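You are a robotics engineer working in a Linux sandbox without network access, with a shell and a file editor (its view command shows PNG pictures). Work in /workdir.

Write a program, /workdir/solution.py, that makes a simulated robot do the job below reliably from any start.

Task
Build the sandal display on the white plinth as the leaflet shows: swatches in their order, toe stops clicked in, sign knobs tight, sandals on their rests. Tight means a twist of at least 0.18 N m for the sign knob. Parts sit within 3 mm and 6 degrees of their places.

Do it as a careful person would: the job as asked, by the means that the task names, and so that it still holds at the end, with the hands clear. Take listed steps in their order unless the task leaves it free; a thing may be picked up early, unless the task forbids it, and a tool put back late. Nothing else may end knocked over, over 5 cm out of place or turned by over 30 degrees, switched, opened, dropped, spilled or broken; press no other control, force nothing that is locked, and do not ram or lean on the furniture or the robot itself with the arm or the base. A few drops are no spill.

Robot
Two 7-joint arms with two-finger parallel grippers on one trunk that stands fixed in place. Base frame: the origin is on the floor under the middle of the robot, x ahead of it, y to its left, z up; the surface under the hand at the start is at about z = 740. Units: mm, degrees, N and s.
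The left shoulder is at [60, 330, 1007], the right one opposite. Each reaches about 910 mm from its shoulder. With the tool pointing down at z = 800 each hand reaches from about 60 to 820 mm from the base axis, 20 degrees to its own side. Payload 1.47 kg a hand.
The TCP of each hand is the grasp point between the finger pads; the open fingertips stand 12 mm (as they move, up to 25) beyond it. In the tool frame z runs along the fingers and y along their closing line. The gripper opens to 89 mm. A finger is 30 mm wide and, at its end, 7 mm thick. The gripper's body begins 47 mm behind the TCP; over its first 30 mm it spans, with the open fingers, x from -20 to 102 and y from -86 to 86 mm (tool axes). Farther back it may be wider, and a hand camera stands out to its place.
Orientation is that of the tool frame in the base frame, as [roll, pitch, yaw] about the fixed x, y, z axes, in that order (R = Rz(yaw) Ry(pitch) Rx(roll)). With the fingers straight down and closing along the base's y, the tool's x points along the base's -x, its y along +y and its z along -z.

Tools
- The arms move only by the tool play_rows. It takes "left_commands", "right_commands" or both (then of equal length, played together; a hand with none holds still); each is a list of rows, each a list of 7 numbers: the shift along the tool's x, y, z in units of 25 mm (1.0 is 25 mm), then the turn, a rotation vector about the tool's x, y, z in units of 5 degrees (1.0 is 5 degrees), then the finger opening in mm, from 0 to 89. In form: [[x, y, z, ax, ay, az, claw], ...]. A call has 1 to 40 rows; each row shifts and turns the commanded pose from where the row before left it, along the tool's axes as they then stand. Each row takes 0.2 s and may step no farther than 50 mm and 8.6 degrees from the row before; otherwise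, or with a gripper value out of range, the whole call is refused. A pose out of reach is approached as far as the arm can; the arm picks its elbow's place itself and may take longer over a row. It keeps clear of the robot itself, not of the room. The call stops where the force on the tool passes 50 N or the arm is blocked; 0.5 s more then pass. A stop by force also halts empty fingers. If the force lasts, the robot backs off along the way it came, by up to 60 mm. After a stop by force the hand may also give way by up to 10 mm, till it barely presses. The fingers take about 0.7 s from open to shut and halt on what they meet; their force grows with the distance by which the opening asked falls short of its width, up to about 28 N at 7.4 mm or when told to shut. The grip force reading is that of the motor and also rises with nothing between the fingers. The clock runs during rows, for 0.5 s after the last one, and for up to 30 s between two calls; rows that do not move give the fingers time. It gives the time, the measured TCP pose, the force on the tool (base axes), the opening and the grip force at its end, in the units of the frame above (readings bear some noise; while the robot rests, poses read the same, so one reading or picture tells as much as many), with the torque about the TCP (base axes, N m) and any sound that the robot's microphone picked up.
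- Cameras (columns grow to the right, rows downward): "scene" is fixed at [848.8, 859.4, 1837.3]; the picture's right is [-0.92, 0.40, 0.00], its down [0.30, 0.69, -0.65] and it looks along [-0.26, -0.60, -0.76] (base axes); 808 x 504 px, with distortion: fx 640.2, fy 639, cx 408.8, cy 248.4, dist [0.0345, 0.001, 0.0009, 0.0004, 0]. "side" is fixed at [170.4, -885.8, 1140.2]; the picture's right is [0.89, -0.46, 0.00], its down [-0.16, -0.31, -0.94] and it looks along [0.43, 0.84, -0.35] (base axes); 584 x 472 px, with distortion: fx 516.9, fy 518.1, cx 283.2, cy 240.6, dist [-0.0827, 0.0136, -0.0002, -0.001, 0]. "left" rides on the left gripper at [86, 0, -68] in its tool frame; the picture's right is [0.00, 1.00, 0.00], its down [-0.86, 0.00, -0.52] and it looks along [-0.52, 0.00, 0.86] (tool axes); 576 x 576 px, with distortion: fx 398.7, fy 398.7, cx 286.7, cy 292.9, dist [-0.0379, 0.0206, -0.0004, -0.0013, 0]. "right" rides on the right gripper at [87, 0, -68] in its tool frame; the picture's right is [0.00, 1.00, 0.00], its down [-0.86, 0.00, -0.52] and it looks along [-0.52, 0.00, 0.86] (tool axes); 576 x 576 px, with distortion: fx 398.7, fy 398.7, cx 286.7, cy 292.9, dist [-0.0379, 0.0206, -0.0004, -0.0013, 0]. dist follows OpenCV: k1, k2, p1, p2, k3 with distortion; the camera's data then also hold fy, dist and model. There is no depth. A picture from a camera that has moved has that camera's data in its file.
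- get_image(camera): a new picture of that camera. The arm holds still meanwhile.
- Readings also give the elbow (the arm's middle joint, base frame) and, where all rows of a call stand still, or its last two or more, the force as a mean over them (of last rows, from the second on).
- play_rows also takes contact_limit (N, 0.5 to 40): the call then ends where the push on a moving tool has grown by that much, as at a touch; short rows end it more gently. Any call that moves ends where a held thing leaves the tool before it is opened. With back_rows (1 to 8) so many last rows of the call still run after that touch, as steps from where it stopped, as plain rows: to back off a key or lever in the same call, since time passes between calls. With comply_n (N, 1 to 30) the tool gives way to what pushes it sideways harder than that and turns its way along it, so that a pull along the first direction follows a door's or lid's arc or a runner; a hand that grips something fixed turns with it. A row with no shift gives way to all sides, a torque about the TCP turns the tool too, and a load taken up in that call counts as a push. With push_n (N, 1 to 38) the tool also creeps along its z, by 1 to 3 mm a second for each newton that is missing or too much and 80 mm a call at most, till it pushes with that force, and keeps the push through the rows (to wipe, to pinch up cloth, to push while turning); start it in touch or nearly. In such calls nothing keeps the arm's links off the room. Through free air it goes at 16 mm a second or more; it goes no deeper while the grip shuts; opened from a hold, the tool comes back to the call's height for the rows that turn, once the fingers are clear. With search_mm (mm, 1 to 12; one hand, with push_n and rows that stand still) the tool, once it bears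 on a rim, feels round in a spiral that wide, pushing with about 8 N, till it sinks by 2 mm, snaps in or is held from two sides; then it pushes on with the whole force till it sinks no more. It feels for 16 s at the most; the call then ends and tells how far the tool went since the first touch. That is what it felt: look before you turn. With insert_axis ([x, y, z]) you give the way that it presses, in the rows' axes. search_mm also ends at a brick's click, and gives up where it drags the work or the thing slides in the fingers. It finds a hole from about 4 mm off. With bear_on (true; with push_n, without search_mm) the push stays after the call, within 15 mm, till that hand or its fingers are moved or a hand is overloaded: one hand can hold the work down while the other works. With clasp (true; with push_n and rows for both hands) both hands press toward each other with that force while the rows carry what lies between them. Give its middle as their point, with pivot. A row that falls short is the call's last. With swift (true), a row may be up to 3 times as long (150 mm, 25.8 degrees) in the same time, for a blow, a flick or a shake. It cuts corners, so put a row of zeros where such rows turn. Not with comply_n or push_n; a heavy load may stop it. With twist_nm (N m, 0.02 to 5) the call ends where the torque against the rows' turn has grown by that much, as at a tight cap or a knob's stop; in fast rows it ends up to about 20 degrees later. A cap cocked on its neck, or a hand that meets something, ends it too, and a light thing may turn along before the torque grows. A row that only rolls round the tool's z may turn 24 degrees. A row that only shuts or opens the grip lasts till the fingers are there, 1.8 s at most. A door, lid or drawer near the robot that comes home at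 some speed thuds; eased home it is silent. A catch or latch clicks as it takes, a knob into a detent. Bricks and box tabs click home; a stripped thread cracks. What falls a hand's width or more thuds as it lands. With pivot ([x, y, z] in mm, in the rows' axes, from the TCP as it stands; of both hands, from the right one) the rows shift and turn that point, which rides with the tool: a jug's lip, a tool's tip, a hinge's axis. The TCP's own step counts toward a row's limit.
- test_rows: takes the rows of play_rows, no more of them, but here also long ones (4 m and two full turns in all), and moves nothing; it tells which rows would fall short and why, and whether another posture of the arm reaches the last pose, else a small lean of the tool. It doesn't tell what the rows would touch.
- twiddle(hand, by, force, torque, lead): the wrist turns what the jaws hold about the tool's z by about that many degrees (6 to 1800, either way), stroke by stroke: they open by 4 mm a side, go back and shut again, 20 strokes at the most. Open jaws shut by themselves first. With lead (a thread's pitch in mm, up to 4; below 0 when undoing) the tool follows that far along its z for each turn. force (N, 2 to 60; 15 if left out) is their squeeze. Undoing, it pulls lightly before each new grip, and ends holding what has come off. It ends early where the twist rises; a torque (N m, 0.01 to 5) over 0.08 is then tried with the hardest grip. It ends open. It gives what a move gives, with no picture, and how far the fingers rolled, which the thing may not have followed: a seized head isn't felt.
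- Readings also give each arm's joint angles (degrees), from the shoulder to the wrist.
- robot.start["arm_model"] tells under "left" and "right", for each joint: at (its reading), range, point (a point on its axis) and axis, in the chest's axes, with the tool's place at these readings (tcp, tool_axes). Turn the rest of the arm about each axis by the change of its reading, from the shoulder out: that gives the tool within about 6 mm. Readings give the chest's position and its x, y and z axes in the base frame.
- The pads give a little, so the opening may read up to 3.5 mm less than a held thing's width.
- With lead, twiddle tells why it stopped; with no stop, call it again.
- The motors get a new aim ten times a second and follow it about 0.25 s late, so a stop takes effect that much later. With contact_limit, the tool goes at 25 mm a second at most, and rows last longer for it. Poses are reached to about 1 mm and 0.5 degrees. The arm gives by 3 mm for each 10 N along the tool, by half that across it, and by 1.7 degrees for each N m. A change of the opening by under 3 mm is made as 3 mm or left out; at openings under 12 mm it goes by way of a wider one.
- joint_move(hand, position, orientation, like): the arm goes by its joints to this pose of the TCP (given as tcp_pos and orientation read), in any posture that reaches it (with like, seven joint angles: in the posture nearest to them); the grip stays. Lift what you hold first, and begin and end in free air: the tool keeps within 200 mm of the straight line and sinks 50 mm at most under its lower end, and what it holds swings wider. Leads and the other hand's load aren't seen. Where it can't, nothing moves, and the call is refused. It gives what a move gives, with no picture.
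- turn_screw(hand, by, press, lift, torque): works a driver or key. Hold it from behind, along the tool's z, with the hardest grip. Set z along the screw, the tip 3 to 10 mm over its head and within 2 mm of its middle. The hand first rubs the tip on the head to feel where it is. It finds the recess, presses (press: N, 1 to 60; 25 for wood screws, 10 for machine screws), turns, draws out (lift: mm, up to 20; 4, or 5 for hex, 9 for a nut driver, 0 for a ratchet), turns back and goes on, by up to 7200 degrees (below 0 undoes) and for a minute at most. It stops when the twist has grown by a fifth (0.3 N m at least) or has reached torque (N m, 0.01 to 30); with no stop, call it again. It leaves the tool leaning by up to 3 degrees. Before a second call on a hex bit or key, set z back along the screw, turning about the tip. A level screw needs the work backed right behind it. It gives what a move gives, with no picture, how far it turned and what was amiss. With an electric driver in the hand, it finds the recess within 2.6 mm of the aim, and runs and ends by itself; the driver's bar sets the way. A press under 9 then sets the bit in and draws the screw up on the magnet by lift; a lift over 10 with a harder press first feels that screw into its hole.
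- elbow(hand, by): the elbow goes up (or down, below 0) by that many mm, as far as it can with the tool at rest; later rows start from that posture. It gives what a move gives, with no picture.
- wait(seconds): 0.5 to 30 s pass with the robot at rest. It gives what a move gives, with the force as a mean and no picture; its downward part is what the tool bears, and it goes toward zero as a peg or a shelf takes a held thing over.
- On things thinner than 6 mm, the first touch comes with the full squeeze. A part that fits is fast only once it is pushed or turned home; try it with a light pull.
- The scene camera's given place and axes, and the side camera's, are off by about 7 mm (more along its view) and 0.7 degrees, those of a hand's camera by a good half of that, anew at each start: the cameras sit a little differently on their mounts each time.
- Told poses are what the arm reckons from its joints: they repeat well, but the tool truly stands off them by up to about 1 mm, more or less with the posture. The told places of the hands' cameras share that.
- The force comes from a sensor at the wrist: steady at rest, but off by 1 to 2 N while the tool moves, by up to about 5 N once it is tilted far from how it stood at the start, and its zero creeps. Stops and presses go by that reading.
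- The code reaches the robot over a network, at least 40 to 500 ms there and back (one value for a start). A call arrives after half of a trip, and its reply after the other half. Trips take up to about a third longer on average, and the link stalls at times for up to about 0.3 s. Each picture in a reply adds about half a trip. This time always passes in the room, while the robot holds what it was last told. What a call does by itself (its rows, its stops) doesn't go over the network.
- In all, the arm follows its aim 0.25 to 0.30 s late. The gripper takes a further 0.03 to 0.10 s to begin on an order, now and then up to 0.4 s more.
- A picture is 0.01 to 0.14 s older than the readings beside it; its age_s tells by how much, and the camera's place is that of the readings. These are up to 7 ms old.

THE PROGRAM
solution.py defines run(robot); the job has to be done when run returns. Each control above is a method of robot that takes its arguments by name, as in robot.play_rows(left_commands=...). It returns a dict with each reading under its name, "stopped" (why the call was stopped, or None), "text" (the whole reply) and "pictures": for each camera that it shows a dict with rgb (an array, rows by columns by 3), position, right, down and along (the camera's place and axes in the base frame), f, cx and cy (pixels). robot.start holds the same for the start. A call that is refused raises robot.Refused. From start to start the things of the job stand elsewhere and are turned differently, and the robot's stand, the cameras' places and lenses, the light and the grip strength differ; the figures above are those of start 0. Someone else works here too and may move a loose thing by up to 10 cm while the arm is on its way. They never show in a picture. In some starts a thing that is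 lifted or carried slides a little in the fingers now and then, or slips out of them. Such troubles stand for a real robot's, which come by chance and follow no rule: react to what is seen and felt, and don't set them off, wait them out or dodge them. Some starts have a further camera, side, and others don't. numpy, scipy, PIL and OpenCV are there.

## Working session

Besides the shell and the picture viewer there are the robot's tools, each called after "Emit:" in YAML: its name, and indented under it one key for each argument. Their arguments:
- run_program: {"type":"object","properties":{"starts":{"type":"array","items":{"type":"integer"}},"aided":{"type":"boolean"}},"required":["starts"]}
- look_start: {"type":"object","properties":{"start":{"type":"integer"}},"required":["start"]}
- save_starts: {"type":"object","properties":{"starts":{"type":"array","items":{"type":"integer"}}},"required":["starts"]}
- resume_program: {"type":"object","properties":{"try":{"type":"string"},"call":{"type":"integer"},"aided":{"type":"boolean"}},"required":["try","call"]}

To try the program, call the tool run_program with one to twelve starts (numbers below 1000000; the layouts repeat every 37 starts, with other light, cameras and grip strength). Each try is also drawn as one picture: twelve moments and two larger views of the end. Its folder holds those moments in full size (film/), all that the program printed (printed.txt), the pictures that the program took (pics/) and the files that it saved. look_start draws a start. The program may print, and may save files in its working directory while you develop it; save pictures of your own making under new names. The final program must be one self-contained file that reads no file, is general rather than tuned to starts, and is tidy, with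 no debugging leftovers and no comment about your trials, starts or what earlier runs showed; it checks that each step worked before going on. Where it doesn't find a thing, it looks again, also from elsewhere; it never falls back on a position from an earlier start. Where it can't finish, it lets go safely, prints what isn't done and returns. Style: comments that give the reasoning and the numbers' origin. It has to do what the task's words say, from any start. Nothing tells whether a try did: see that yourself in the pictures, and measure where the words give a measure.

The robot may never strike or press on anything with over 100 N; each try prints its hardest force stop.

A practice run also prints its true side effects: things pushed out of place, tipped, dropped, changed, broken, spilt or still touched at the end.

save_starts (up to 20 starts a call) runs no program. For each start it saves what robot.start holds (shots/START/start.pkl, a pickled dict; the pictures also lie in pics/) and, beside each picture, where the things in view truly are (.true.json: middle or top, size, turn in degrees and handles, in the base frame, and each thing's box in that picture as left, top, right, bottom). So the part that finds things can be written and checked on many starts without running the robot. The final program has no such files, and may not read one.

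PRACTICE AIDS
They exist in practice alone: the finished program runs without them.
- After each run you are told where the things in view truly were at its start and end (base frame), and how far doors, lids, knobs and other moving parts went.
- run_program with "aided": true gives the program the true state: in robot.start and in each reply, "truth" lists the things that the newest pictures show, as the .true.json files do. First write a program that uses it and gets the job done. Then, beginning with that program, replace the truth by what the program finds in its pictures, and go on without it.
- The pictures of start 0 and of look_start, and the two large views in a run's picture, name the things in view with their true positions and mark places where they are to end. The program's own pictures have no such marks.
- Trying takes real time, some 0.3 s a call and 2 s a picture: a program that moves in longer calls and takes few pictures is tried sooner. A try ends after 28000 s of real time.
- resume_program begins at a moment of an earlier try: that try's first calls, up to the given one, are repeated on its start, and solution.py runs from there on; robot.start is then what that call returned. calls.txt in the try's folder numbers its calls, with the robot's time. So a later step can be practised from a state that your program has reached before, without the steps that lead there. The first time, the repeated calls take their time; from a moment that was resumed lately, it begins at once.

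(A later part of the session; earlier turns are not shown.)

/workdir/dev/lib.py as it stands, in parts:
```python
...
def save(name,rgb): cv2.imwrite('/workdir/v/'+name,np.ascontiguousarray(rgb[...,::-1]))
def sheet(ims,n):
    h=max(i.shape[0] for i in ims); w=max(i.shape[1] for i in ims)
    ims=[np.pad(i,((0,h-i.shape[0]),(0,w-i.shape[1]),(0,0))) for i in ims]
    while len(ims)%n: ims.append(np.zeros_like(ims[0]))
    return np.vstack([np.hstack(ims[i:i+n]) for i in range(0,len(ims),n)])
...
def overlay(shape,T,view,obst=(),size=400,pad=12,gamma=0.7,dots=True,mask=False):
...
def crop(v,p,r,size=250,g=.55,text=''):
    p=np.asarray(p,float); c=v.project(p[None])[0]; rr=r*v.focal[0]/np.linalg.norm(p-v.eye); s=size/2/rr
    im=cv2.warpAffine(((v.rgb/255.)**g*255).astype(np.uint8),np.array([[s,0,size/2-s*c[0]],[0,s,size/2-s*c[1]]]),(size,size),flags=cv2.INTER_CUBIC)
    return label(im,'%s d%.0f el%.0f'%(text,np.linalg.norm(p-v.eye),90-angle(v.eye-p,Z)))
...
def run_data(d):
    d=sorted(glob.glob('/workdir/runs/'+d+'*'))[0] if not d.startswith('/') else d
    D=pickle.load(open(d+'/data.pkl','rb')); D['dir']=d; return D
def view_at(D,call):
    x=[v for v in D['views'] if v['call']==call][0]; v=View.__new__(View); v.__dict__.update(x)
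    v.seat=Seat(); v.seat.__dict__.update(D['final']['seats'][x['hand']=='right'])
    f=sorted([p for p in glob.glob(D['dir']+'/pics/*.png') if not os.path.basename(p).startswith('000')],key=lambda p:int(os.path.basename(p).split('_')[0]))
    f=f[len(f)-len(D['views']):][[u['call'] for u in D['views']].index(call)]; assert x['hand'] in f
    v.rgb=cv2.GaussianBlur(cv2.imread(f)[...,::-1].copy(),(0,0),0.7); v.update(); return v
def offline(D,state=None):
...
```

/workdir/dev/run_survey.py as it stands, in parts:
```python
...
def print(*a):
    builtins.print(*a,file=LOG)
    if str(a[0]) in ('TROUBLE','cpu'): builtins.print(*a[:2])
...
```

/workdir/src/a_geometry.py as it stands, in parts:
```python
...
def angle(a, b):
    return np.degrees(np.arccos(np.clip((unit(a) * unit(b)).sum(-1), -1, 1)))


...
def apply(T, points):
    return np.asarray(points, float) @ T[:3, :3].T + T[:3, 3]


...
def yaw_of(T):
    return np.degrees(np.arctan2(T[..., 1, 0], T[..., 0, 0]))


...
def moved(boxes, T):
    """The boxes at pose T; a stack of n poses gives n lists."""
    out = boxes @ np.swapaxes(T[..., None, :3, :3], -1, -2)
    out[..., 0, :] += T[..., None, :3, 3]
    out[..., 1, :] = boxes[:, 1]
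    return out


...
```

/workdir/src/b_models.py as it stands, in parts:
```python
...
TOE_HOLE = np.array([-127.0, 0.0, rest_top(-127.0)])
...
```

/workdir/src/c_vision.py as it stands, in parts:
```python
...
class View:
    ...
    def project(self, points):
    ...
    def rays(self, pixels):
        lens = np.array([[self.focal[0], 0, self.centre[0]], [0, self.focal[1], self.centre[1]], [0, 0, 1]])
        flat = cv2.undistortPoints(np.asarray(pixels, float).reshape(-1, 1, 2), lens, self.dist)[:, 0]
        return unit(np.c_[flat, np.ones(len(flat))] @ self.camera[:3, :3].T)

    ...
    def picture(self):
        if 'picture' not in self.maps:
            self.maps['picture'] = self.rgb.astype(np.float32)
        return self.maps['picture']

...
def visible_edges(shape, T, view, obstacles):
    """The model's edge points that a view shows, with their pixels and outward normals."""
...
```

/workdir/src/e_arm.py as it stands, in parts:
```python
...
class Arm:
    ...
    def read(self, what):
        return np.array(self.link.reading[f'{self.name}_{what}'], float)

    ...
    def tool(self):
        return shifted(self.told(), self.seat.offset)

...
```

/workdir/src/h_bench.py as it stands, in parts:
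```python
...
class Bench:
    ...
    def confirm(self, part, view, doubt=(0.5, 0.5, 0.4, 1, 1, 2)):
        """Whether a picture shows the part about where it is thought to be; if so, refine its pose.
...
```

```bash
cd /workdir; for r in 196 206 216; do echo == $r; sed -n '/===== 12/,$p' runs/027_start$r/log.txt | grep -v 'test_rows' | head -48 | cut -c1-190; done
```

```text
== 196
 379  664 ===== 12 left toe stop
 379  664 miss left toe stop 376.5 4.6 
 383  671 plan left toe stop left 4.1 grip 12.7 [ 0.   0.  32.4] 0 open 28.7 headings 75 78 way True
 386  675 confirm left toe stop 0.56 148.07 [-0.4  0.   0. ] [-0.2 -0.1 -0.1]
 389  681 gripped left toe stop 12.9 12.7 
 393  685 in hand left toe stop  0.29 -1.3 0.51 97 [-0.4  0.1 -1.3] -3.3  
 393  685 confirm left shoe rest 0.71 765.56 [-1.2 -0.7 -0. ] [1.1 0.5 0.2]
 398  693   touch 0.3 of 5.7 [-2.   0.3  0.4]
 398  693   seated 0.3 [-0.2  0.1  0.3] [-2.   0.3  0.4]
 401  696 confirm left toe stop 0.12 147.59 [-0.9  0.5 -0.1] [-0.   0.  -0.2]
 407  702 examine left toe stop [('left toe stop', 0.54, 4)]
 407  702 doubles [68. -2.]
 407  702 located left toe stop (array([-130.7,   48.1,   58.8]), 4.3, -15.5, '')
 407  702 miss left toe stop 4.0 1.7 
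 408  702 plan left toe stop left 0.1 grip 12.7 [ 0.   0.  36.4] 0 open 28.7 headings 16 18 way True
 411  707 confirm left toe stop 0.56 108.7 [-0.2 -0.3  0.1] [ 0.3 -0.1  0.1]
 413  711 gripped left toe stop 12.9 12.7 
 417  714 in hand left toe stop  0.37 0.4 0.47 97 [-0.7 -0.1  0.4] -2.3  
 417  714 confirm left shoe rest 0.84 763.03 [-0.1  0.4  0.1] [ 0.2 -0.4 -0.1]
 422  721   touch -0.6 of 5.7 [-0.5  0.2 -0.1]
 422  721   seated -0.6 [-0.8  0.5 -0.7] [-0.5  0.2 -0.1]
 425  724 confirm left toe stop 0.43 144.33 [ 0.5  0.6 -0.3] [-0.6  0.5 -0.2]
 425  724 miss left toe stop 0.9 0.8 
 445  764     > play_rows  ['heard: snap']
 445  764   press [17.7 18.4] [array([ 0.5,  1. , -6.1]), array([ 0.2, -0.5,  0.9])] 1 0.0
 455  781 confirm left shoe rest 0.77 789.72 [-0.2  0.1  0. ] [ 0.1 -0.4  0.3]
 455  781 askew 0.41 {err [ 2.  -0.7  1. ] tilt 5/5 yaw 0/-180}
 455  781 ===== 13 right toe stop
 455  781 miss right toe stop 378.8 4.2 
 456  781 plan right toe stop right 0.1 grip 12.7 [ 0.   0.  32.4] 0 open 28.7 headings 45 42 way True
 459  786 confirm right toe stop 0.48 160.03 [ 0.8 -0.2 -0.3] [-0.3  0.5  0.1]
 462  792 gripped right toe stop 12.9 12.7 
 466  797 in hand right toe stop  0.26 -0.4 0.34 109 [-0.7  0.1 -0.5] -3.6  
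 466  797 confirm right shoe rest 0.73 959.48 [-0.4  0.3 -0.1] [ 1.4 -0.1  0.3]
 471  804   touch 0.1 of 5.7 [-1.3 -0.5  1. ]
 471  804   seated 0.1 [-0.4  0.6  0.1] [-1.3 -0.5  1. ]
 472  806     > play_rows  ['heard: thud']
 473  807     > play_rows  ['heard: thud, thud, thud']
 474  807 confirm right toe stop 0.0 160.95 [-0.  0. -0.] [-0. -0. -0.]
 480  814 examine right toe stop [('right toe stop', 0.03, 4)]
 483  818 examine right toe stop [('right toe stop', 0.03, 3)]
 492  828 search right toe stop []
 501  840 search right toe stop []
 517  862 search right toe stop []
 533  884 search right toe stop []
 552  915 search right toe stop [(0.19, array([-127.,  129.,    9.]))]
 568  938 search right toe stop []
 568  938 TROUBLE the right toe stop was not found
== 206
 406  598 ===== 12 left toe stop
 406  598 miss left toe stop 376.5 4.7 
 407  598 plan left toe stop left 0.5 grip 12.7 [ 0.   0.  32.4] 0 open 28.7 headings -30 -26 way True
 410  602 confirm left toe stop 0.59 149.11 [-0.7 -0.1  0.1] [0.3 0.3 0.1]
 416  610 gripped left toe stop 12.8 12.7 
 420  614 in hand left toe stop  0.29 -0.0 0.3 98 [-0.3  0.1 -0.1] -3.0  
 420  614 confirm left shoe rest 0.83 767.56 [-0.3  0.3 -0.2] [-0.4  0.   0.1]
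 425  621   touch -0.6 of 5.7 [0.5 0.5 0.1]
 425  621   seated -0.6 [ 0.6  0.2 -0.6] [0.5 0.5 0.1]
 428  623 confirm left toe stop 0.45 148.59 [ 0.6 -0.5 -0.4] [0.8 0.7 0.3]
 428  623 miss left toe stop 1.1 1.1 
 445  652     > play_rows  ['heard: snap']
 445  652   press [16.3 17.2] [array([ 0.8, -0.7, -7.2]), array([-0.6,  1.1,  1.7])] 1 0.0
 454  665 confirm left shoe rest 0.84 770.0 [ 0.1 -0.2  0.1] [-0.  -0.5 -0.2]
 454  665 askew 0.01 {err [1.  0.3 0.6] tilt 5/5 yaw -0/-180}
 454  665 ===== 13 right toe stop
 454  665 miss right toe stop 378.8 4.9 
 457  669 plan right toe stop right 4.3 grip 12.7 [ 0.   0.  32.4] 0 open 28.7 headings 30 26 way True
 460  672 confirm right toe stop 0.65 141.93 [ 0.5 -0.2 -0.2] [-0.4  0.3  0. ]
 463  678 gripped right toe stop 12.8 12.7 
 467  682 in hand right toe stop  0.1 1.8 0.42 91 [0.2 0.1 1.8] -3.3  
 467  682 confirm right shoe rest 0.68 815.33 [-0.  -0.1 -0.1] [ 0.6 -0.1  0.2]
 472  688   touch 0.0 of 5.7 [-0.4  0.   2.8]
 472  688   seated 0.0 [-0.6  0.3 -0. ] [-0.4  0.   2.8]
 473  689     > play_rows  ['heard: thud, thud, thud']
 475  691 confirm right toe stop 0.01 143.65 [ 0.  0. -0.] [-0.  0. -0.]
 481  696 examine right toe stop [('right toe stop', 0.08, 4)]
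 484  700 examine right toe stop [('right toe stop', 0.06, 5)]
 493  708 search right toe stop []
 502  718 search right toe stop [(0.2, array([-129.,  117.,    6.])), (0.15, array([-132., -119.,   33.]))]
 518  737 search right toe stop []
 534  755 search right toe stop []
 554  781 search right toe stop []
 570  797 search right toe stop []
 570  797 TROUBLE the right toe stop was not found
 581  808 search right toe stop []
 584  814     > play_rows  ['left hand out of reach, approached as far as the arm can: row 7 (row 7: joint 1 at its end (1 is at the shoulder); short by 10.0 mm and 5.0 degrees)']
 584  814 TROUBLE the left arm did not get there: it fell short
 591  821 plinth 0.75 [-0.9 -0.6 -0. ] 0.16
 597  829     > elbow  ['left hand out of reach, approached as far as the arm can: row 1']
 601  832 search right toe stop []
 611  845 search right toe stop [(0.16, array([-127.,  125.,    9.]))]
 630  868 search right toe stop []
 646  888 search right toe stop []
 664  910 search right toe stop []
 680  928 search right toe stop []
 680  928 TROUBLE the right toe stop was not found
 689  939 search right toe stop []
== 216
 537  894 ===== 12 left toe stop
 537  894 miss left toe stop 374.7 4.6 
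 540  898 plan left toe stop left 4.4 grip 12.7 [ 0.   0.  32.4] 0 open 28.7 headings -30 -26 way True
 543  903 confirm left toe stop 0.57 153.88 [ 1.6  1.5 -0.3] [-0.2  0.6 -0.2]
 546  908 gripped left toe stop 12.7 12.7 
 550  913 in hand left toe stop  0.4 0.3 0.46 103 [-0.3 -0.1  0.3] -2.0  
 550  913 confirm left shoe rest 0.77 762.26 [-0.4  0.1 -0.2] [-0.8  0.1  0.1]
 555  920   touch -0.8 of 5.7 [-2.2 -0.3  1.2]
 555  920   seated -0.8 [-0.2  0.  -0.8] [-2.2 -0.3  1.2]
 558  923 confirm left toe stop 0.44 153.48 [ 0.7 -0.7 -0.5] [1.  0.6 0.3]
 558  923 miss left toe stop 1.3 1.2 
 580  962     > play_rows  ['heard: snap']
 580  962   press [20.4 20.9] [array([ 0. ,  0.9, -9.3]), array([-0.4, -1.5,  2.1])] 1 0.0
 589  978 confirm left shoe rest 0.8 736.88 [-0.4 -0.4  0. ] [ 0.6 -0.1 -0.6]
 589  978 askew -0.43 {err [ 1.1 -0.3  0.7] tilt 4/5 yaw -0/-180}
 589  978 ===== 13 right toe stop
 589  978 miss right toe stop 380.3 4.3 
 590  978 plan right toe stop right 0.3 grip 12.7 [ 0.   0.  32.4] 0 open 28.7 headings 105 103 way True
 593  984 confirm right toe stop 0.27 142.64 [-1.9  0.2 -0.2] [ 0.2 -0.1 -0.2]
 593  984 TROUBLE the right toe stop is not where it was
 601  996 examine right toe stop [('right toe stop', 0.46, 2)]
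 601  996 doubles [81. 20.]
 601  996 located right toe stop (array([ -35.9, -410.7,    9.8]), 10.2, -67.9, '')
 601  996 miss right toe stop 381.5 9.7 
 602  996 plan right toe stop right 0.9 grip 12.7 [ 0.   0.  36.4] 0 open 28.7 headings -78 -76 way True
 605  999 confirm right toe stop 0.62 91.2 [ 0.3 -0.2 -0.1] [0.3 0.  0. ]
 608 1004 gripped right toe stop 12.7 12.7 
 612 1009 in hand right toe stop SLID 0.11 -1.0 0.56 82 [-2.7 -0.1 -1. ] -10.3  
 612 1009 confirm right shoe rest 0.87 811.94 [ 0.1 -1.5 -0.2] [-0.7 -0.3 -0.1]
 617 1016   touch 0.3 of 5.7 [-0.4 -0.9  0.9]
 617 1016   seated 0.3 [-0.  -0.4  0.3] [-0.4 -0.9  0.9]
 619 1019     > play_rows  ['heard: thud, thud']
 620 1019 confirm right toe stop 0.0 128.3 [-0.  0.  0.] [-0. -0. -0.]
 626 1025 examine right toe stop [('right toe stop', 0.04, 4)]
 629 1029 examine right toe stop [('right toe stop', 0.05, 4)]
 639 1040 search right toe stop []
 649 1054 search right toe stop [(0.18, array([-120.,  126.,    6.]))]
 659 1067     > elbow  ['right hand out of reach, approached as far as the arm can: row 1']
 668 1078 search right toe stop []
 685 1100 search right toe stop []
 705 1130 search right toe stop [(0.21, array([-124.,  131.,   11.]))]
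 721 1152 search right toe stop []
 721 1152 TROUBLE the right toe stop was not found
 728 1164 plinth 0.73 [-0.1  0.7 -0. ] 0.14
 740 1182 search right toe stop []
 752 1202 search right toe stop [(0.18, array([-129., -118.,   40.])), (0.17, array([-123., -123.,   24.]))]
 770 1225 search right toe stop []
 786 1246 search right toe stop []
```

```bash
cd /workdir; cat dev/lib.py; sed -n 1,200p src/c_vision.py
```

```text
"the program's modules, for offline tests"
import glob,json,pickle,sys,os
for f in sorted(glob.glob('/workdir/src/[a-y]_*.py')): exec(compile(open(f).read(),f,'exec'))
np.set_printoptions(suppress=True,precision=2,linewidth=200)
def save(name,rgb): cv2.imwrite('/workdir/v/'+name,np.ascontiguousarray(rgb[...,::-1]))
def sheet(ims,n):
    h=max(i.shape[0] for i in ims); w=max(i.shape[1] for i in ims)
    ims=[np.pad(i,((0,h-i.shape[0]),(0,w-i.shape[1]),(0,0))) for i in ims]
    while len(ims)%n: ims.append(np.zeros_like(ims[0]))
    return np.vstack([np.hstack(ims[i:i+n]) for i in range(0,len(ims),n)])
def label(im,t):
    im=np.ascontiguousarray(im); cv2.putText(im,str(t),(3,14),0,0.45,(255,0,255),1); return im
def old_view(png,opening=89,seat=None):
    c=json.load(open(png[:-4]+'.json')); c['rgb']=cv2.imread(png)[...,::-1].copy()
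    cam=pose(c['position'],np.array([c['right'],c['down'],c['along']]).T)
    return View(c,cam@inverse(CAMERA),opening,seat or Seat())
def overlay(shape,T,view,obst=(),size=400,pad=12,gamma=0.7,dots=True,mask=False):
    "crop round the model with its visible edge points"
    m=Match(shape,T,view,grown(obst,-0.8) if len(obst) else obst,2)
    uv=view.project(apply(T,shape.vertices)); c=(uv.min(0)+uv.max(0))/2; r=min(np.ptp(uv,axis=0).max()/2+pad,300); s=size/(2*r)
    M=np.array([[s,0,size/2-s*c[0]],[0,s,size/2-s*c[1]]])
    im=((view.rgb/255.)**gamma*255).astype(np.uint8)
    if mask: im=im//(2-view.open[...,None])
    im=cv2.warpAffine(im,M,(size,size),flags=cv2.INTER_CUBIC)
    if dots:
      for p,st,o in zip(m.pixels,m.strength,m.offset):
        q=(M[:,:2]@p+M[:,2]); good=st*np.exp(-.5*(o/1.2)**2)>0.35
        cv2.circle(im,(int(q[0]*8),int(q[1]*8)),9,(0,255,0) if good else (255,0,255),-1,cv2.LINE_AA,3)
    return im
def load_run(d):
    D=pickle.load(open(d+'/data.pkl','rb')); seats={}; V=[]
    for x in D['views']:
        v=View.__new__(View); v.__dict__.update(x)
        s=seats.setdefault(x['hand'],Seat()); s.__dict__.update(x['seat']); v.seat=s; v.update(); V.append(v)
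    T={}
    for v in V:
        for t in v.truth or []: T.setdefault((t['name'],tuple(np.round(np.array(t['centre'])/8))),t)
    return D['kit'],V,list(T.values())
RUNS=sorted(glob.glob('/workdir/runs/021_*')+glob.glob('/workdir/runs/023_*'))
def crop(v,p,r,size=250,g=.55,text=''):
    p=np.asarray(p,float); c=v.project(p[None])[0]; rr=r*v.focal[0]/np.linalg.norm(p-v.eye); s=size/2/rr
    im=cv2.warpAffine(((v.rgb/255.)**g*255).astype(np.uint8),np.array([[s,0,size/2-s*c[0]],[0,s,size/2-s*c[1]]]),(size,size),flags=cv2.INTER_CUBIC)
    return label(im,'%s d%.0f el%.0f'%(text,np.linalg.norm(p-v.eye),90-angle(v.eye-p,Z)))
def nearest(V,p,n=3): return sorted([v for v in V if v.shows(np.asarray(p,float)[None])[0]],key=lambda v:np.linalg.norm(v.eye-p))[:n]

def log(*a): pass
def trace(*a): pass
def keep(*a): pass
def show(*a): pass
def truth_error(*a): return ''
def run_data(d):
    d=sorted(glob.glob('/workdir/runs/'+d+'*'))[0] if not d.startswith('/') else d
    D=pickle.load(open(d+'/data.pkl','rb')); D['dir']=d; return D
def view_at(D,call):
    x=[v for v in D['views'] if v['call']==call][0]; v=View.__new__(View); v.__dict__.update(x)
    v.seat=Seat(); v.seat.__dict__.update(D['final']['seats'][x['hand']=='right'])
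    f=sorted([p for p in glob.glob(D['dir']+'/pics/*.png') if not os.path.basename(p).startswith('000')],key=lambda p:int(os.path.basename(p).split('_')[0]))
    f=f[len(f)-len(D['views']):][[u['call'] for u in D['views']].index(call)]; assert x['hand'] in f
    v.rgb=cv2.GaussianBlur(cv2.imread(f)[...,::-1].copy(),(0,0),0.7); v.update(); return v
def offline(D,state=None):
    "a Builder in a saved state, with no robot behind it"
    class R: start=dict(D['start']); Refused=Exception
    b=Builder(R); s=D['final'] if state is None else D['states'][state]
    b.kit,b.leaflet,b.unseen,b.order=s['kit'],s['leaflet'],s['unseen'],s['order']
    for a,x in zip(b.arms,s['seats']): a.seat.__dict__.update(x)
    for p in b.parts: p.__dict__.update(s['parts'][p.name])
    return b
# ----------------------------------------------------------------------------------------------
# Seeing. A part is placed by pulling its model's edges onto the edges in one or more pictures.
# ----------------------------------------------------------------------------------------------


class Seat:
    """What is learnt about one hand: its arm's offset, its camera's true seat and colour cast."""

    def __init__(self):
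        self.offset, self.mount, self.white = np.zeros(3), np.eye(4), np.ones(3, np.float32)


class View:
    """One picture of a hand camera, with the camera's pose and the part that the fingers hide."""

    def __init__(self, picture, told_tool, opening, seat):
        axes = np.array([picture[key] for key in ('right', 'down', 'along')], float).T
        self.told = pose(picture['position'], Rotation.from_matrix(axes).as_matrix())
        self.told_tool, self.opening, self.seat = told_tool, opening, seat
        self.focal = np.array([picture['f'], picture.get('fy', picture['f'])])
        self.centre = np.array([picture['cx'], picture['cy']])
        self.dist = np.array(picture.get('dist', np.zeros(5)), float)
        self.rgb = cv2.GaussianBlur(np.ascontiguousarray(picture['rgb']), (0, 0), 0.7)
        self.others = np.zeros((0, 5, 3))      # the other arm, where it may be in the way
        self.update()

    def update(self):
        self.tool = shifted(self.told_tool, self.seat.offset)
        self.camera = shifted(self.told, self.seat.offset) @ self.seat.mount
        self.eye = self.camera[:3, 3]
        self.maps, self.news = {}, None
        self.open = np.ones(self.rgb.shape[:2], np.uint8)
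        palm = box((-24, 24), (-53, 53), (-56, -46))
        for points in corners(moved(grown(np.vstack([finger_boxes(self.opening), palm]), 1.0), self.tool)):
            if self.local(points)[:, 2].min() > 15:
                cv2.fillConvexPoly(self.open, cv2.convexHull(self.project(points).round().astype(np.int32)), 0)

    def local(self, points):
        return (points - self.eye) @ self.camera[:3, :3]

    def project(self, points):
        q = self.local(np.asarray(points, float))
        xy = np.clip(q[..., :2] / np.maximum(q[..., 2:], 1.0), -3, 3)
        x, y = xy[..., 0], xy[..., 1]
        k1, k2, p1, p2, k3 = self.dist
        r = np.minimum(x * x + y * y, 1.5)         # the lens model holds only inside the picture
        scale = 1 + r * (k1 + r * (k2 + r * k3))
        return self.centre + self.focal * np.stack([x * scale + 2 * p1 * x * y + p2 * (r + 2 * x * x),
                                                    y * scale + 2 * p2 * x * y + p1 * (r + 2 * y * y)], -1)

    def rays(self, pixels):
        lens = np.array([[self.focal[0], 0, self.centre[0]], [0, self.focal[1], self.centre[1]], [0, 0, 1]])
        flat = cv2.undistortPoints(np.asarray(pixels, float).reshape(-1, 1, 2), lens, self.dist)[:, 0]
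        return unit(np.c_[flat, np.ones(len(flat))] @ self.camera[:3, :3].T)

    def sample(self, image, pixels):
        return cv2.remap(image, pixels.astype(np.float32), None, cv2.INTER_LINEAR, borderMode=cv2.BORDER_REPLICATE)

    def shows(self, points, obstacles=()):
        """Which points lie in the picture, hidden neither by the fingers nor by the boxes."""
        pixels = self.project(points)
        ok = (self.local(points)[:, 2] > 30) & ((pixels > 4) & (pixels < np.array(self.open.shape[::-1]) - 5)).all(1)
        ok[ok] = self.open[pixels[ok, 1].astype(int), pixels[ok, 0].astype(int)] > 0
        for boxes in (obstacles, self.others):
            if len(boxes) and ok.any():
                ok[ok] = ray_lengths(self.eye, points[ok] - self.eye, boxes) > 1
        return ok

    def discount(self, things, boxes, table, leaflet):
        """From now on, edges count little off the table, on the leaflet, and where known things
        (pairs of shape and pose) or the boxes account for them."""
        rays = self.rays(np.stack(np.meshgrid(*(np.arange(2, size, 4) for size in self.open.shape[::-1])), -1))
        on_table = ray_lengths(self.eye, rays, table) < ray_lengths(self.eye, rays, leaflet)
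        on_table = on_table.reshape(len(self.open[2::4]), -1).astype(np.float32)
        self.news = 0.25 + 0.75 * cv2.resize(cv2.erode(on_table, np.ones((3, 3))), self.open.shape[::-1])
        ends = corners(boxes)[:, [(a, a | bit) for a in range(8) for bit in (1, 2, 4) if not a & bit]].reshape(-1, 2, 3)
        points = np.vstack([np.linspace(a, b, int(np.linalg.norm(b - a) / 2) + 2) for a, b in ends])
        pixels = [self.project(points[self.shows(points, grown(boxes, -1.5))])]
        pixels += [visible_edges(shape, T, self, ())[2] for shape, T in things]
        for u, v in np.vstack(pixels).round().astype(int):
            cv2.circle(self.news, (u, v), 3, 0.25, -1)

    def picture(self):
        if 'picture' not in self.maps:
            self.maps['picture'] = self.rgb.astype(np.float32)
        return self.maps['picture']

    def colour(self, name):
        """For each pixel, from 0 to 1, how well it goes with one of the kit's colours."""
        if name not in self.maps:
            if len(self.maps) > 3:
                self.maps.clear()              # they take 1.3 MB each and are quickly made anew
            self.maps[name] = colour_map(self.picture() / self.seat.white, name)
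        return self.maps[name]


def ramp(value, zero, one):
    return np.clip((value - zero) / (one - zero), 0, 1).astype(np.float32)


def colour_map(rgb, name):
    """The kit's colours lie well apart in u = log(r/g) and w = log(g/b), whatever the exposure.

    The board is at (0.13, 0.26), the racks at (0.23, 0.32), table and plinth at (0, 0)."""
    r, g, b = np.moveaxis(np.log(rgb + 6), 2, 0)
    u, w = r - g, g - b
    if name in ('black', 'white'):
        small = cv2.medianBlur(cv2.resize(g, None, fx=0.125, fy=0.125, interpolation=cv2.INTER_AREA), 3)
        bright = cv2.resize(cv2.blur(cv2.dilate(small, np.ones((17, 17))), (9, 9)), g.shape[::-1])
        if name == 'white':
            return ramp(np.abs(u + w), 0.3, 0.14) * ramp(np.abs(u), 0.16, 0.08) * ramp(g - bright, -1.2, -0.8)
        tint = 0.22 * ramp(g - bright, -1.0, -2.0)           # dark faces take on the board's colour
        return (ramp(g - bright, -0.3, -0.65) * ramp(np.abs(u + w) - 1.5 * tint, 0.3, 0.16)
                * ramp(np.abs(u) - tint, 0.2, 0.1))
    return {'blue': lambda: ramp(w, -0.13, -0.26) * ramp(u, 0.0, -0.12),
            'teal': lambda: ramp(u, -0.12, -0.28) * ramp(np.abs(w), 0.32, 0.2),
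            'green': lambda: ramp(u, 0.0, -0.12) * ramp(w, 0.18, 0.3),
            'red': lambda: ramp(u - w, 0.18, 0.36),
            'yellow': lambda: ramp(w - 2.2 * u, -0.05, 0.2) * ramp(w, 0.42, 0.65) * ramp(u, -0.02, 0.06),
            'brass': lambda: ramp(w - 1.7 * u, 0.05, 0.3) * ramp(w, 0.42, 0.7) * ramp(u, -0.02, 0.06),
            'tan': lambda: ramp(u, 0.27, 0.37) * ramp(w - u, -0.02, 0.1) * ramp(w - 2 * u, 0.15, 0.0),
            'brown': lambda: ramp(u - 0.5 * w, 0.09, 0.15) * ramp(w - u, 0.18, 0.06) * ramp(u - w, 0.36, 0.22),
            }[name]()


def visible_edges(shape, T, view, obstacles):
    """The model's edge points that a view shows, with their pixels and outward normals."""
    eye = apply(inverse(T), view.eye)
    sight = eye - shape.points
    front_a, front_b = ((face * sight).sum(1) > 0 for face in (shape.face_a, shape.face_b))
    outline = front_a ^ front_b
    # A crease is told from the outline only where neither of its faces is seen at a graze.
    square_on = np.minimum((shape.face_a * unit(sight)).sum(1), (shape.face_b * unit(sight)).sum(1)) > 0.15
    index = np.nonzero(outline | (square_on & shape.sharp))[0]
    for k, piece in enumerate(shape.pieces):
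        if piece.planes is not None and len(shape.pieces) > 1:
            depth = shape.points[index] @ piece.planes[:, :3].T + piece.planes[:, 3] + 0.2
            rate = sight[index] @ piece.planes[:, :3].T + 1e-9
            enter = np.where(rate < 0, -depth / rate, 0).max(1)
            leave = np.where(rate > 0, -depth / rate, 1).min(1)
            index = index[(enter >= leave) | (shape.piece[index] == k)]
    index = index[view.shows(apply(T, shape.points[index]), obstacles)]
    points, steps = apply(T, shape.points[index]), shape.steps[index] @ T[:3, :3].T
    pixels = view.project(points)
    along = view.project(points + steps / 2) - view.project(points - steps / 2)
    normals = unit(along[:, ::-1] * (1, -1))
    outward = np.where(shape.mark[index, None], np.cross(shape.steps, shape.face_a)[index],
                       (shape.face_a + shape.face_b)[index])
    flip = ((view.project(points + unit(outward) @ T[:3, :3].T) - pixels) * normals).sum(1) < 0
    normals[flip] *= -1
    return index, points, pixels, normals, np.linalg.norm(along, axis=1), (outline | shape.mark)[index]


class Match:
    """For each visible edge point of a model, the likeliest edge in the picture within reach."""

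    def __init__(self, shape, T, view, obstacles, reach):
        index, self.points, self.pixels, self.normals, length, outline = visible_edges(shape, T, view, obstacles)
        self.index, self.length = index, length * np.where(outline, 1.0, 0.4)
        if not len(index):
            self.offset = self.strength = np.zeros(0)
            self.slope = np.zeros((0, 3))
            return
        span = int(np.ceil(reach)) + 1
        steps = np.arange(-span - 4, span + 5)
        line = self.pixels[:, None] + steps[:, None] * self.normals[:, None]
        beside = self.normals[:, None, ::-1] * (1.3, -1.3)
        rgb = sum(view.sample(view.picture(), line + k * beside) for k in (-1, 0, 1)) / 3

        def at(values, by):
            return values[:, 4 + by:values.shape[1] - 4 + by]

        step = at(rgb, 1) - at(rgb, -1)
        rise = np.linalg.norm(step, axis=2)
        # Contrast relative to the brightness there; the 25 keeps grain in the dark from counting.
        contrast = rise / (np.linalg.norm(at(rgb, 2) + at(rgb, -2), axis=2) / 2 + 25)
        score = contrast ** 2 / (contrast ** 2 + 0.07 ** 2)
        score[shape.hole[index]] *= step[shape.hole[index]].sum(2) > 0         # holes are darker inside
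        for k, piece in enumerate(shape.pieces):
            mine = shape.piece[index] == k
            if piece.colour and mine.any():
                member = view.sample(view.colour(piece.colour), line[mine])
                inside, outside = ((at(member, 2 * s) + at(member, 4 * s)) / 2 for s in (-1, 1))
                score[mine] *= (0.1 + 0.9 * inside) * np.where(outline[mine, None], 1 - 0.7 * outside,
                                                               0.1 + 0.9 * outside)
        if view.news is not None:
            score *= at(view.sample(view.news, line), 0)
        before, here, after = rise[:, :-2], rise[:, 1:-1], rise[:, 2:]
        score = score[:, 1:-1] * (here >= before) * (here > after)
        place = steps[5:-5] + 0.5 * (before - after) / np.minimum(before + after - 2 * here, -1e-6)
        best = np.arange(len(index)), (score * np.exp(-(steps[5:-5] / (reach + 1)) ** 2)).argmax(1)
        self.strength = score[best]
        self.offset = np.where(self.strength > 0, place[best], 0)
        # How many pixels the edge moves along its normal for each mm that the point moves.
        q, scaled = view.local(self.points), self.normals * view.focal
        slope = np.c_[scaled, -(scaled * q[:, :2]).sum(1) / q[:, 2]] / q[:, 2:]
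        self.slope = slope @ view.camera[:3, :3].T

    def weights(self):
        """Neighbouring points err alike, so a view counts as 30 independent ones at most."""
```

```bash
cd /workdir; cat > /tmp/a1.py <<'E'
exec(open('/workdir/dev/lib.py').read())
ims=[]
for r,calls in (('027_start196',(393,417,466)),('027_start206',(420,467)),('027_start216',(550,612)),('027_start191',None),('027_start199',None)):
    D=run_data(r)
    if calls is None: calls=[v['call'] for v in D['views'] if 'held' in v and 'stop' in v['held'][0]]
    for c in calls:
        v=view_at(D,c); x=[u for u in D['views'] if u['call']==c][0]
        T=v.tool@x['held'][1]
        p=apply(T,(0,0,-12)); im=crop(v,p,32,330,g=.6,text='%s %d'%(r[-3:],c)); 
        ims.append(im)
save('s.png',sheet(ims[:12],4))
E
python /tmp/a1.py
```

```text
(no output)
```

View /workdir/v/s.png

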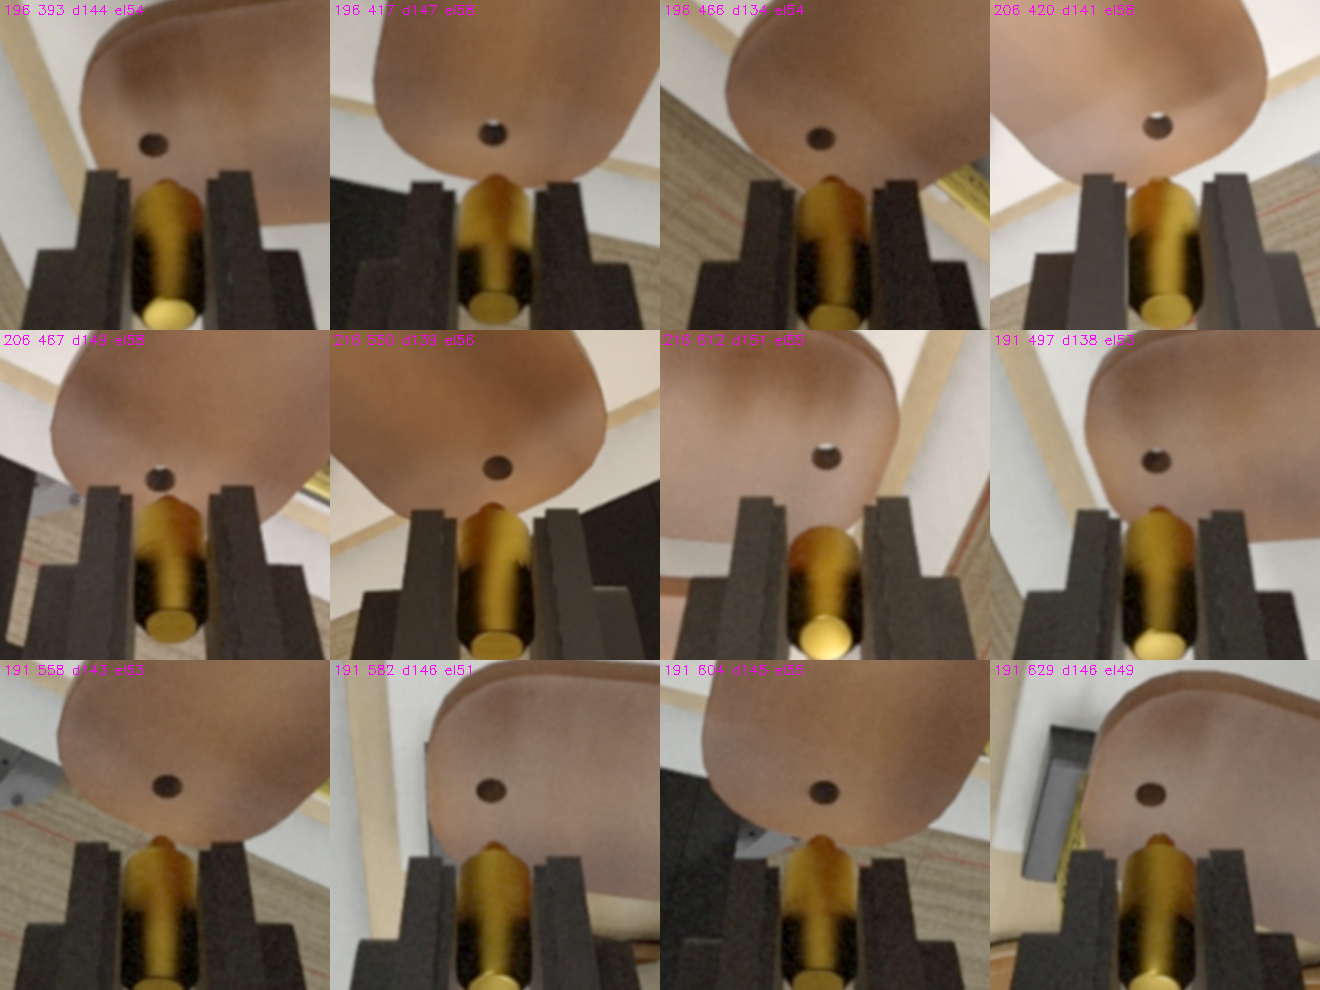

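```bash
cd /workdir; sed -n 200,262p src/c_vision.py; cat > /tmp/a2.py <<'E'
exec(open('/workdir/dev/lib.py').read())
ims=[]
for r in ('027_start196','027_start206','027_start216','027_start191','027_start199','027_start200'):
    D=run_data(r)
    for step,side in ((12,1),(13,-1)):
      b=offline(D,step); base=b.rests[side]; part=b.stops[side]; part.pose=None
      for x in [v for v in D['views'] if 'held' in v and v['held'][0]==part.name and v['call']>D['states'][step]['call']][:1]:
        c=x['call']; v=view_at(D,c); T=v.tool@x['held'][1]
        v.others=np.vstack([v.others,moved(part.shape.boxes,T)])
        h0=apply(base.pose,TOE_HOLE); b.confirm(base,v,base.play); h1=apply(base.pose,TOE_HOLE)
        uv=v.project(h1[None])[0]; g=v.picture()[...,0]
        ys,xs=np.mgrid[int(uv[1])-22:int(uv[1])+23,int(uv[0])-22:int(uv[0])+23]; w=g[ys,xs]; m=(w<0.6*np.median(w))|(v.picture()[...,2][ys,xs]>1.3*np.median(v.picture()[...,2][ys,xs]))
        n,lab,st,cen=cv2.connectedComponentsWithStats(m.astype(np.uint8)); k=1+np.argmin(np.linalg.norm(cen[1:]-22,axis=1)+1000*(st[1:,4]<40))
        px=cen[k]+(xs[0,0],ys[0,0]); ray=v.rays(px[None])[0]; hit=v.eye+ray*(h1[2]-v.eye[2])/ray[2]
        R=v.tool[:3,:3]
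        print(r[-3:],c,side,'shift of hole',h1-h0,'seen - model (tool axes)',R.T@(hit-h1),'stop in tool',x['held'][1][:3,3],'tilt',round(angle(x['held'][1][:3,2],-Z),1),'z over kit',(h1-b.kit[:3,3])[2].round(1), 'heading',yaw_of(v.tool).round())
        im=overlay(base.shape,base.pose,v,(),700); ims.append(crop(v,h1,32,330,g=.6,text='%s %d'%(r[-3:],c)))
        s=330/2/(32*v.focal[0]/np.linalg.norm(h1-v.eye))
        for p in visible_edges(base.shape,base.pose,v,())[2]: cv2.circle(ims[-1],tuple(((p-uv)*s+165).round().astype(int).tolist()),1,(0,255,0),-1)
        for p in visible_edges(part.shape,T,v,())[2]: cv2.circle(ims[-1],tuple(((p-uv)*s+165).round().astype(int).tolist()),1,(0,255,255),-1)
save('s.png',sheet(ims[:12],4))
E
python /tmp/a2.py
```

```text
        """Neighbouring points err alike, so a view counts as 30 independent ones at most."""
        return self.strength * self.length / max(self.length.sum() / 30, 6.0)

    def by_motion(self, about):
        """Pixels per mm of shift and per degree of turn about a point, in the base frame."""
        return np.c_[self.slope, np.radians(np.cross(self.points - about, self.slope))]

    def support(self, only=slice(None), width=1.2):
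        """The length, in pixels, of the model's edges that the picture bears out."""
        return (self.length * self.strength * np.exp(-0.5 * (self.offset / width) ** 2))[only].sum()


def robust_step(J, offsets, weights, prior, drift, scale):
    """Least squares that disregard stray matches, with a prior that pulls drift back to zero."""
    step = np.zeros(J.shape[1])
    for width in (2 * scale, scale, scale):
        w = weights / (1 + ((offsets - J @ step) / width) ** 2) ** 2
        step = np.linalg.solve(J.T @ (J * w[:, None]) + np.diag(prior), J.T @ (w * offsets) - prior * drift)
    return step


# How far a first guess may be off: mm along and degrees about x, y and z.
ON_SURFACE = np.array([20, 20, 0.02, 0.02, 0.02, 20])
ANY_POSE = np.array([20, 20, 10, 20, 20, 20])


def fit(shape, T, views, obstacles, doubt=ANY_POSE, reaches=(12, 8, 5, 3, 2, 2), axes=np.eye(3)):
    """The pose near T that suits the views, the share of its edges found, and their length."""
    drift, frame = np.zeros(6), np.kron(np.eye(2), axes)
    obstacles = [between(view.eye, apply(T, shape.middle), shape.size.max(), obstacles) for view in views]
    for reach in reaches:
        about = apply(T, shape.middle)
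        matches = [Match(shape, T, view, boxes, reach) for view, boxes in zip(views, obstacles)]
        step = robust_step(np.vstack([m.by_motion(about) for m in matches]) @ frame,
                           np.hstack([m.offset for m in matches]), np.hstack([m.weights() for m in matches]),
                           1.0 / np.square(doubt), drift, 0.6 + reach / 3)
        drift += step
        step = frame @ step
        T = shifted(turned(T, spin(step[3:]), about), step[:3])
    matches = [Match(shape, T, view, boxes, 2) for view, boxes in zip(views, obstacles)]
    length = sum(m.length.sum() for m in matches)
    return T, sum(m.support() for m in matches) / (length + 20), length


def between(eye, point, size, boxes):
    """Those of the boxes that may hide something of this size at the point."""
    if not len(boxes):
        return boxes
    z = unit(point - eye)
    x = unit(np.cross(z, X if abs(z[0]) < 0.9 else Y))
    half = size / 2 + 20
    beam = box((-half, half), (-half, half), (0, np.linalg.norm(point - eye) + half),
               pose(eye, np.c_[x, np.cross(z, x), z]))
    return grown(boxes[box_gaps(np.repeat(beam, len(boxes), 0), boxes) < 0], -0.8)


def find_plinth(plinth, views, height):
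    """Coarse pose of the plinth: a pale rectangle with a rim of warm-coloured board round it.

    Floor and table can pass for that, so the wells and sockets must be seen in it as well."""
    guesses, cell = [], 3.0
    u, v = np.meshgrid(np.arange(100, 1000, cell), np.arange(-500, 500, cell), indexing='ij')
    for yaw in range(-12, 13, 3):
196 393 1 shift of hole [-1.27 -0.98  1.01] seen - model (tool axes) [ 0.37 -1.07 -0.08] stop in tool [ 0.08  0.   32.6 ] tilt 0.0 z over kit 52.2 heading 75.0
196 466 -1 shift of hole [-0.36 -0.22 -0.27] seen - model (tool axes) [-0.33 -1.06 -0.07] stop in tool [ 0.17  0.   32.58] tilt 0.0 z over kit 81.4 heading 45.0
206 420 1 shift of hole [-0.26 -0.   -0.13] seen - model (tool axes) [-0.03  0.37 -0.02] stop in tool [ 0.42  0.   32.26] tilt 0.0 z over kit 50.3 heading -30.0
206 467 -1 shift of hole [ 0.01 -0.56 -0.38] seen - model (tool axes) [-1.29 -1.07 -0.15] stop in tool [-0.4   0.   32.57] tilt 0.0 z over kit 80.0 heading 30.0
216 550 1 shift of hole [-0.41 -0.24  0.03] seen - model (tool axes) [-0.28  0.27 -0.03] stop in tool [ 0.13  0.   32.65] tilt 0.0 z over kit 50.8 heading -30.0
216 612 -1 shift of hole [ 0.16 -1.33 -0.79] seen - model (tool axes) [ 0.05  0.26 -0.02] stop in tool [-0.16  0.   36.49] tilt 0.0 z over kit 80.3 heading -74.0
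191 497 1 shift of hole [ 0.13 -0.56 -0.91] seen - model (tool axes) [-0.03 -0.15 -0.01] stop in tool [-0.18  0.   33.13] tilt 0.0 z over kit 50.3 heading 75.0
191 558 -1 shift of hole [-0.16 -0.77 -0.54] seen - model (tool axes) [-0.19 -0.31 -0.02] stop in tool [-0.49  0.   32.58] tilt 0.0 z over kit 81.0 heading 31.0
199 378 1 shift of hole [ 0.13 -0.91 -1.74] seen - model (tool axes) [-0.1  -0.39 -0.02] stop in tool [-0.06  0.   32.77] tilt 0.0 z over kit 50.5 heading 30.0
199 440 -1 shift of hole [ 0.34 -0.67 -1.93] seen - model (tool axes) [-0.12  0.38 -0.02] stop in tool [-0.17  0.   32.54] tilt 0.0 z over kit 80.6 heading -30.0
200 380 1 shift of hole [-0.35  0.92 -0.44] seen - model (tool axes) [ 0.06 -0.3  -0.02] stop in tool [ 0.31  0.   33.16] tilt 0.0 z over kit 50.2 heading 90.0
200 434 -1 shift of hole [ 0.21 -0.46 -1.01] seen - model (tool axes) [-0.03 -0.17 -0.01] stop in tool [ 0.24  0.   32.22] tilt 0.0 z over kit 80.1 heading 46.0
```

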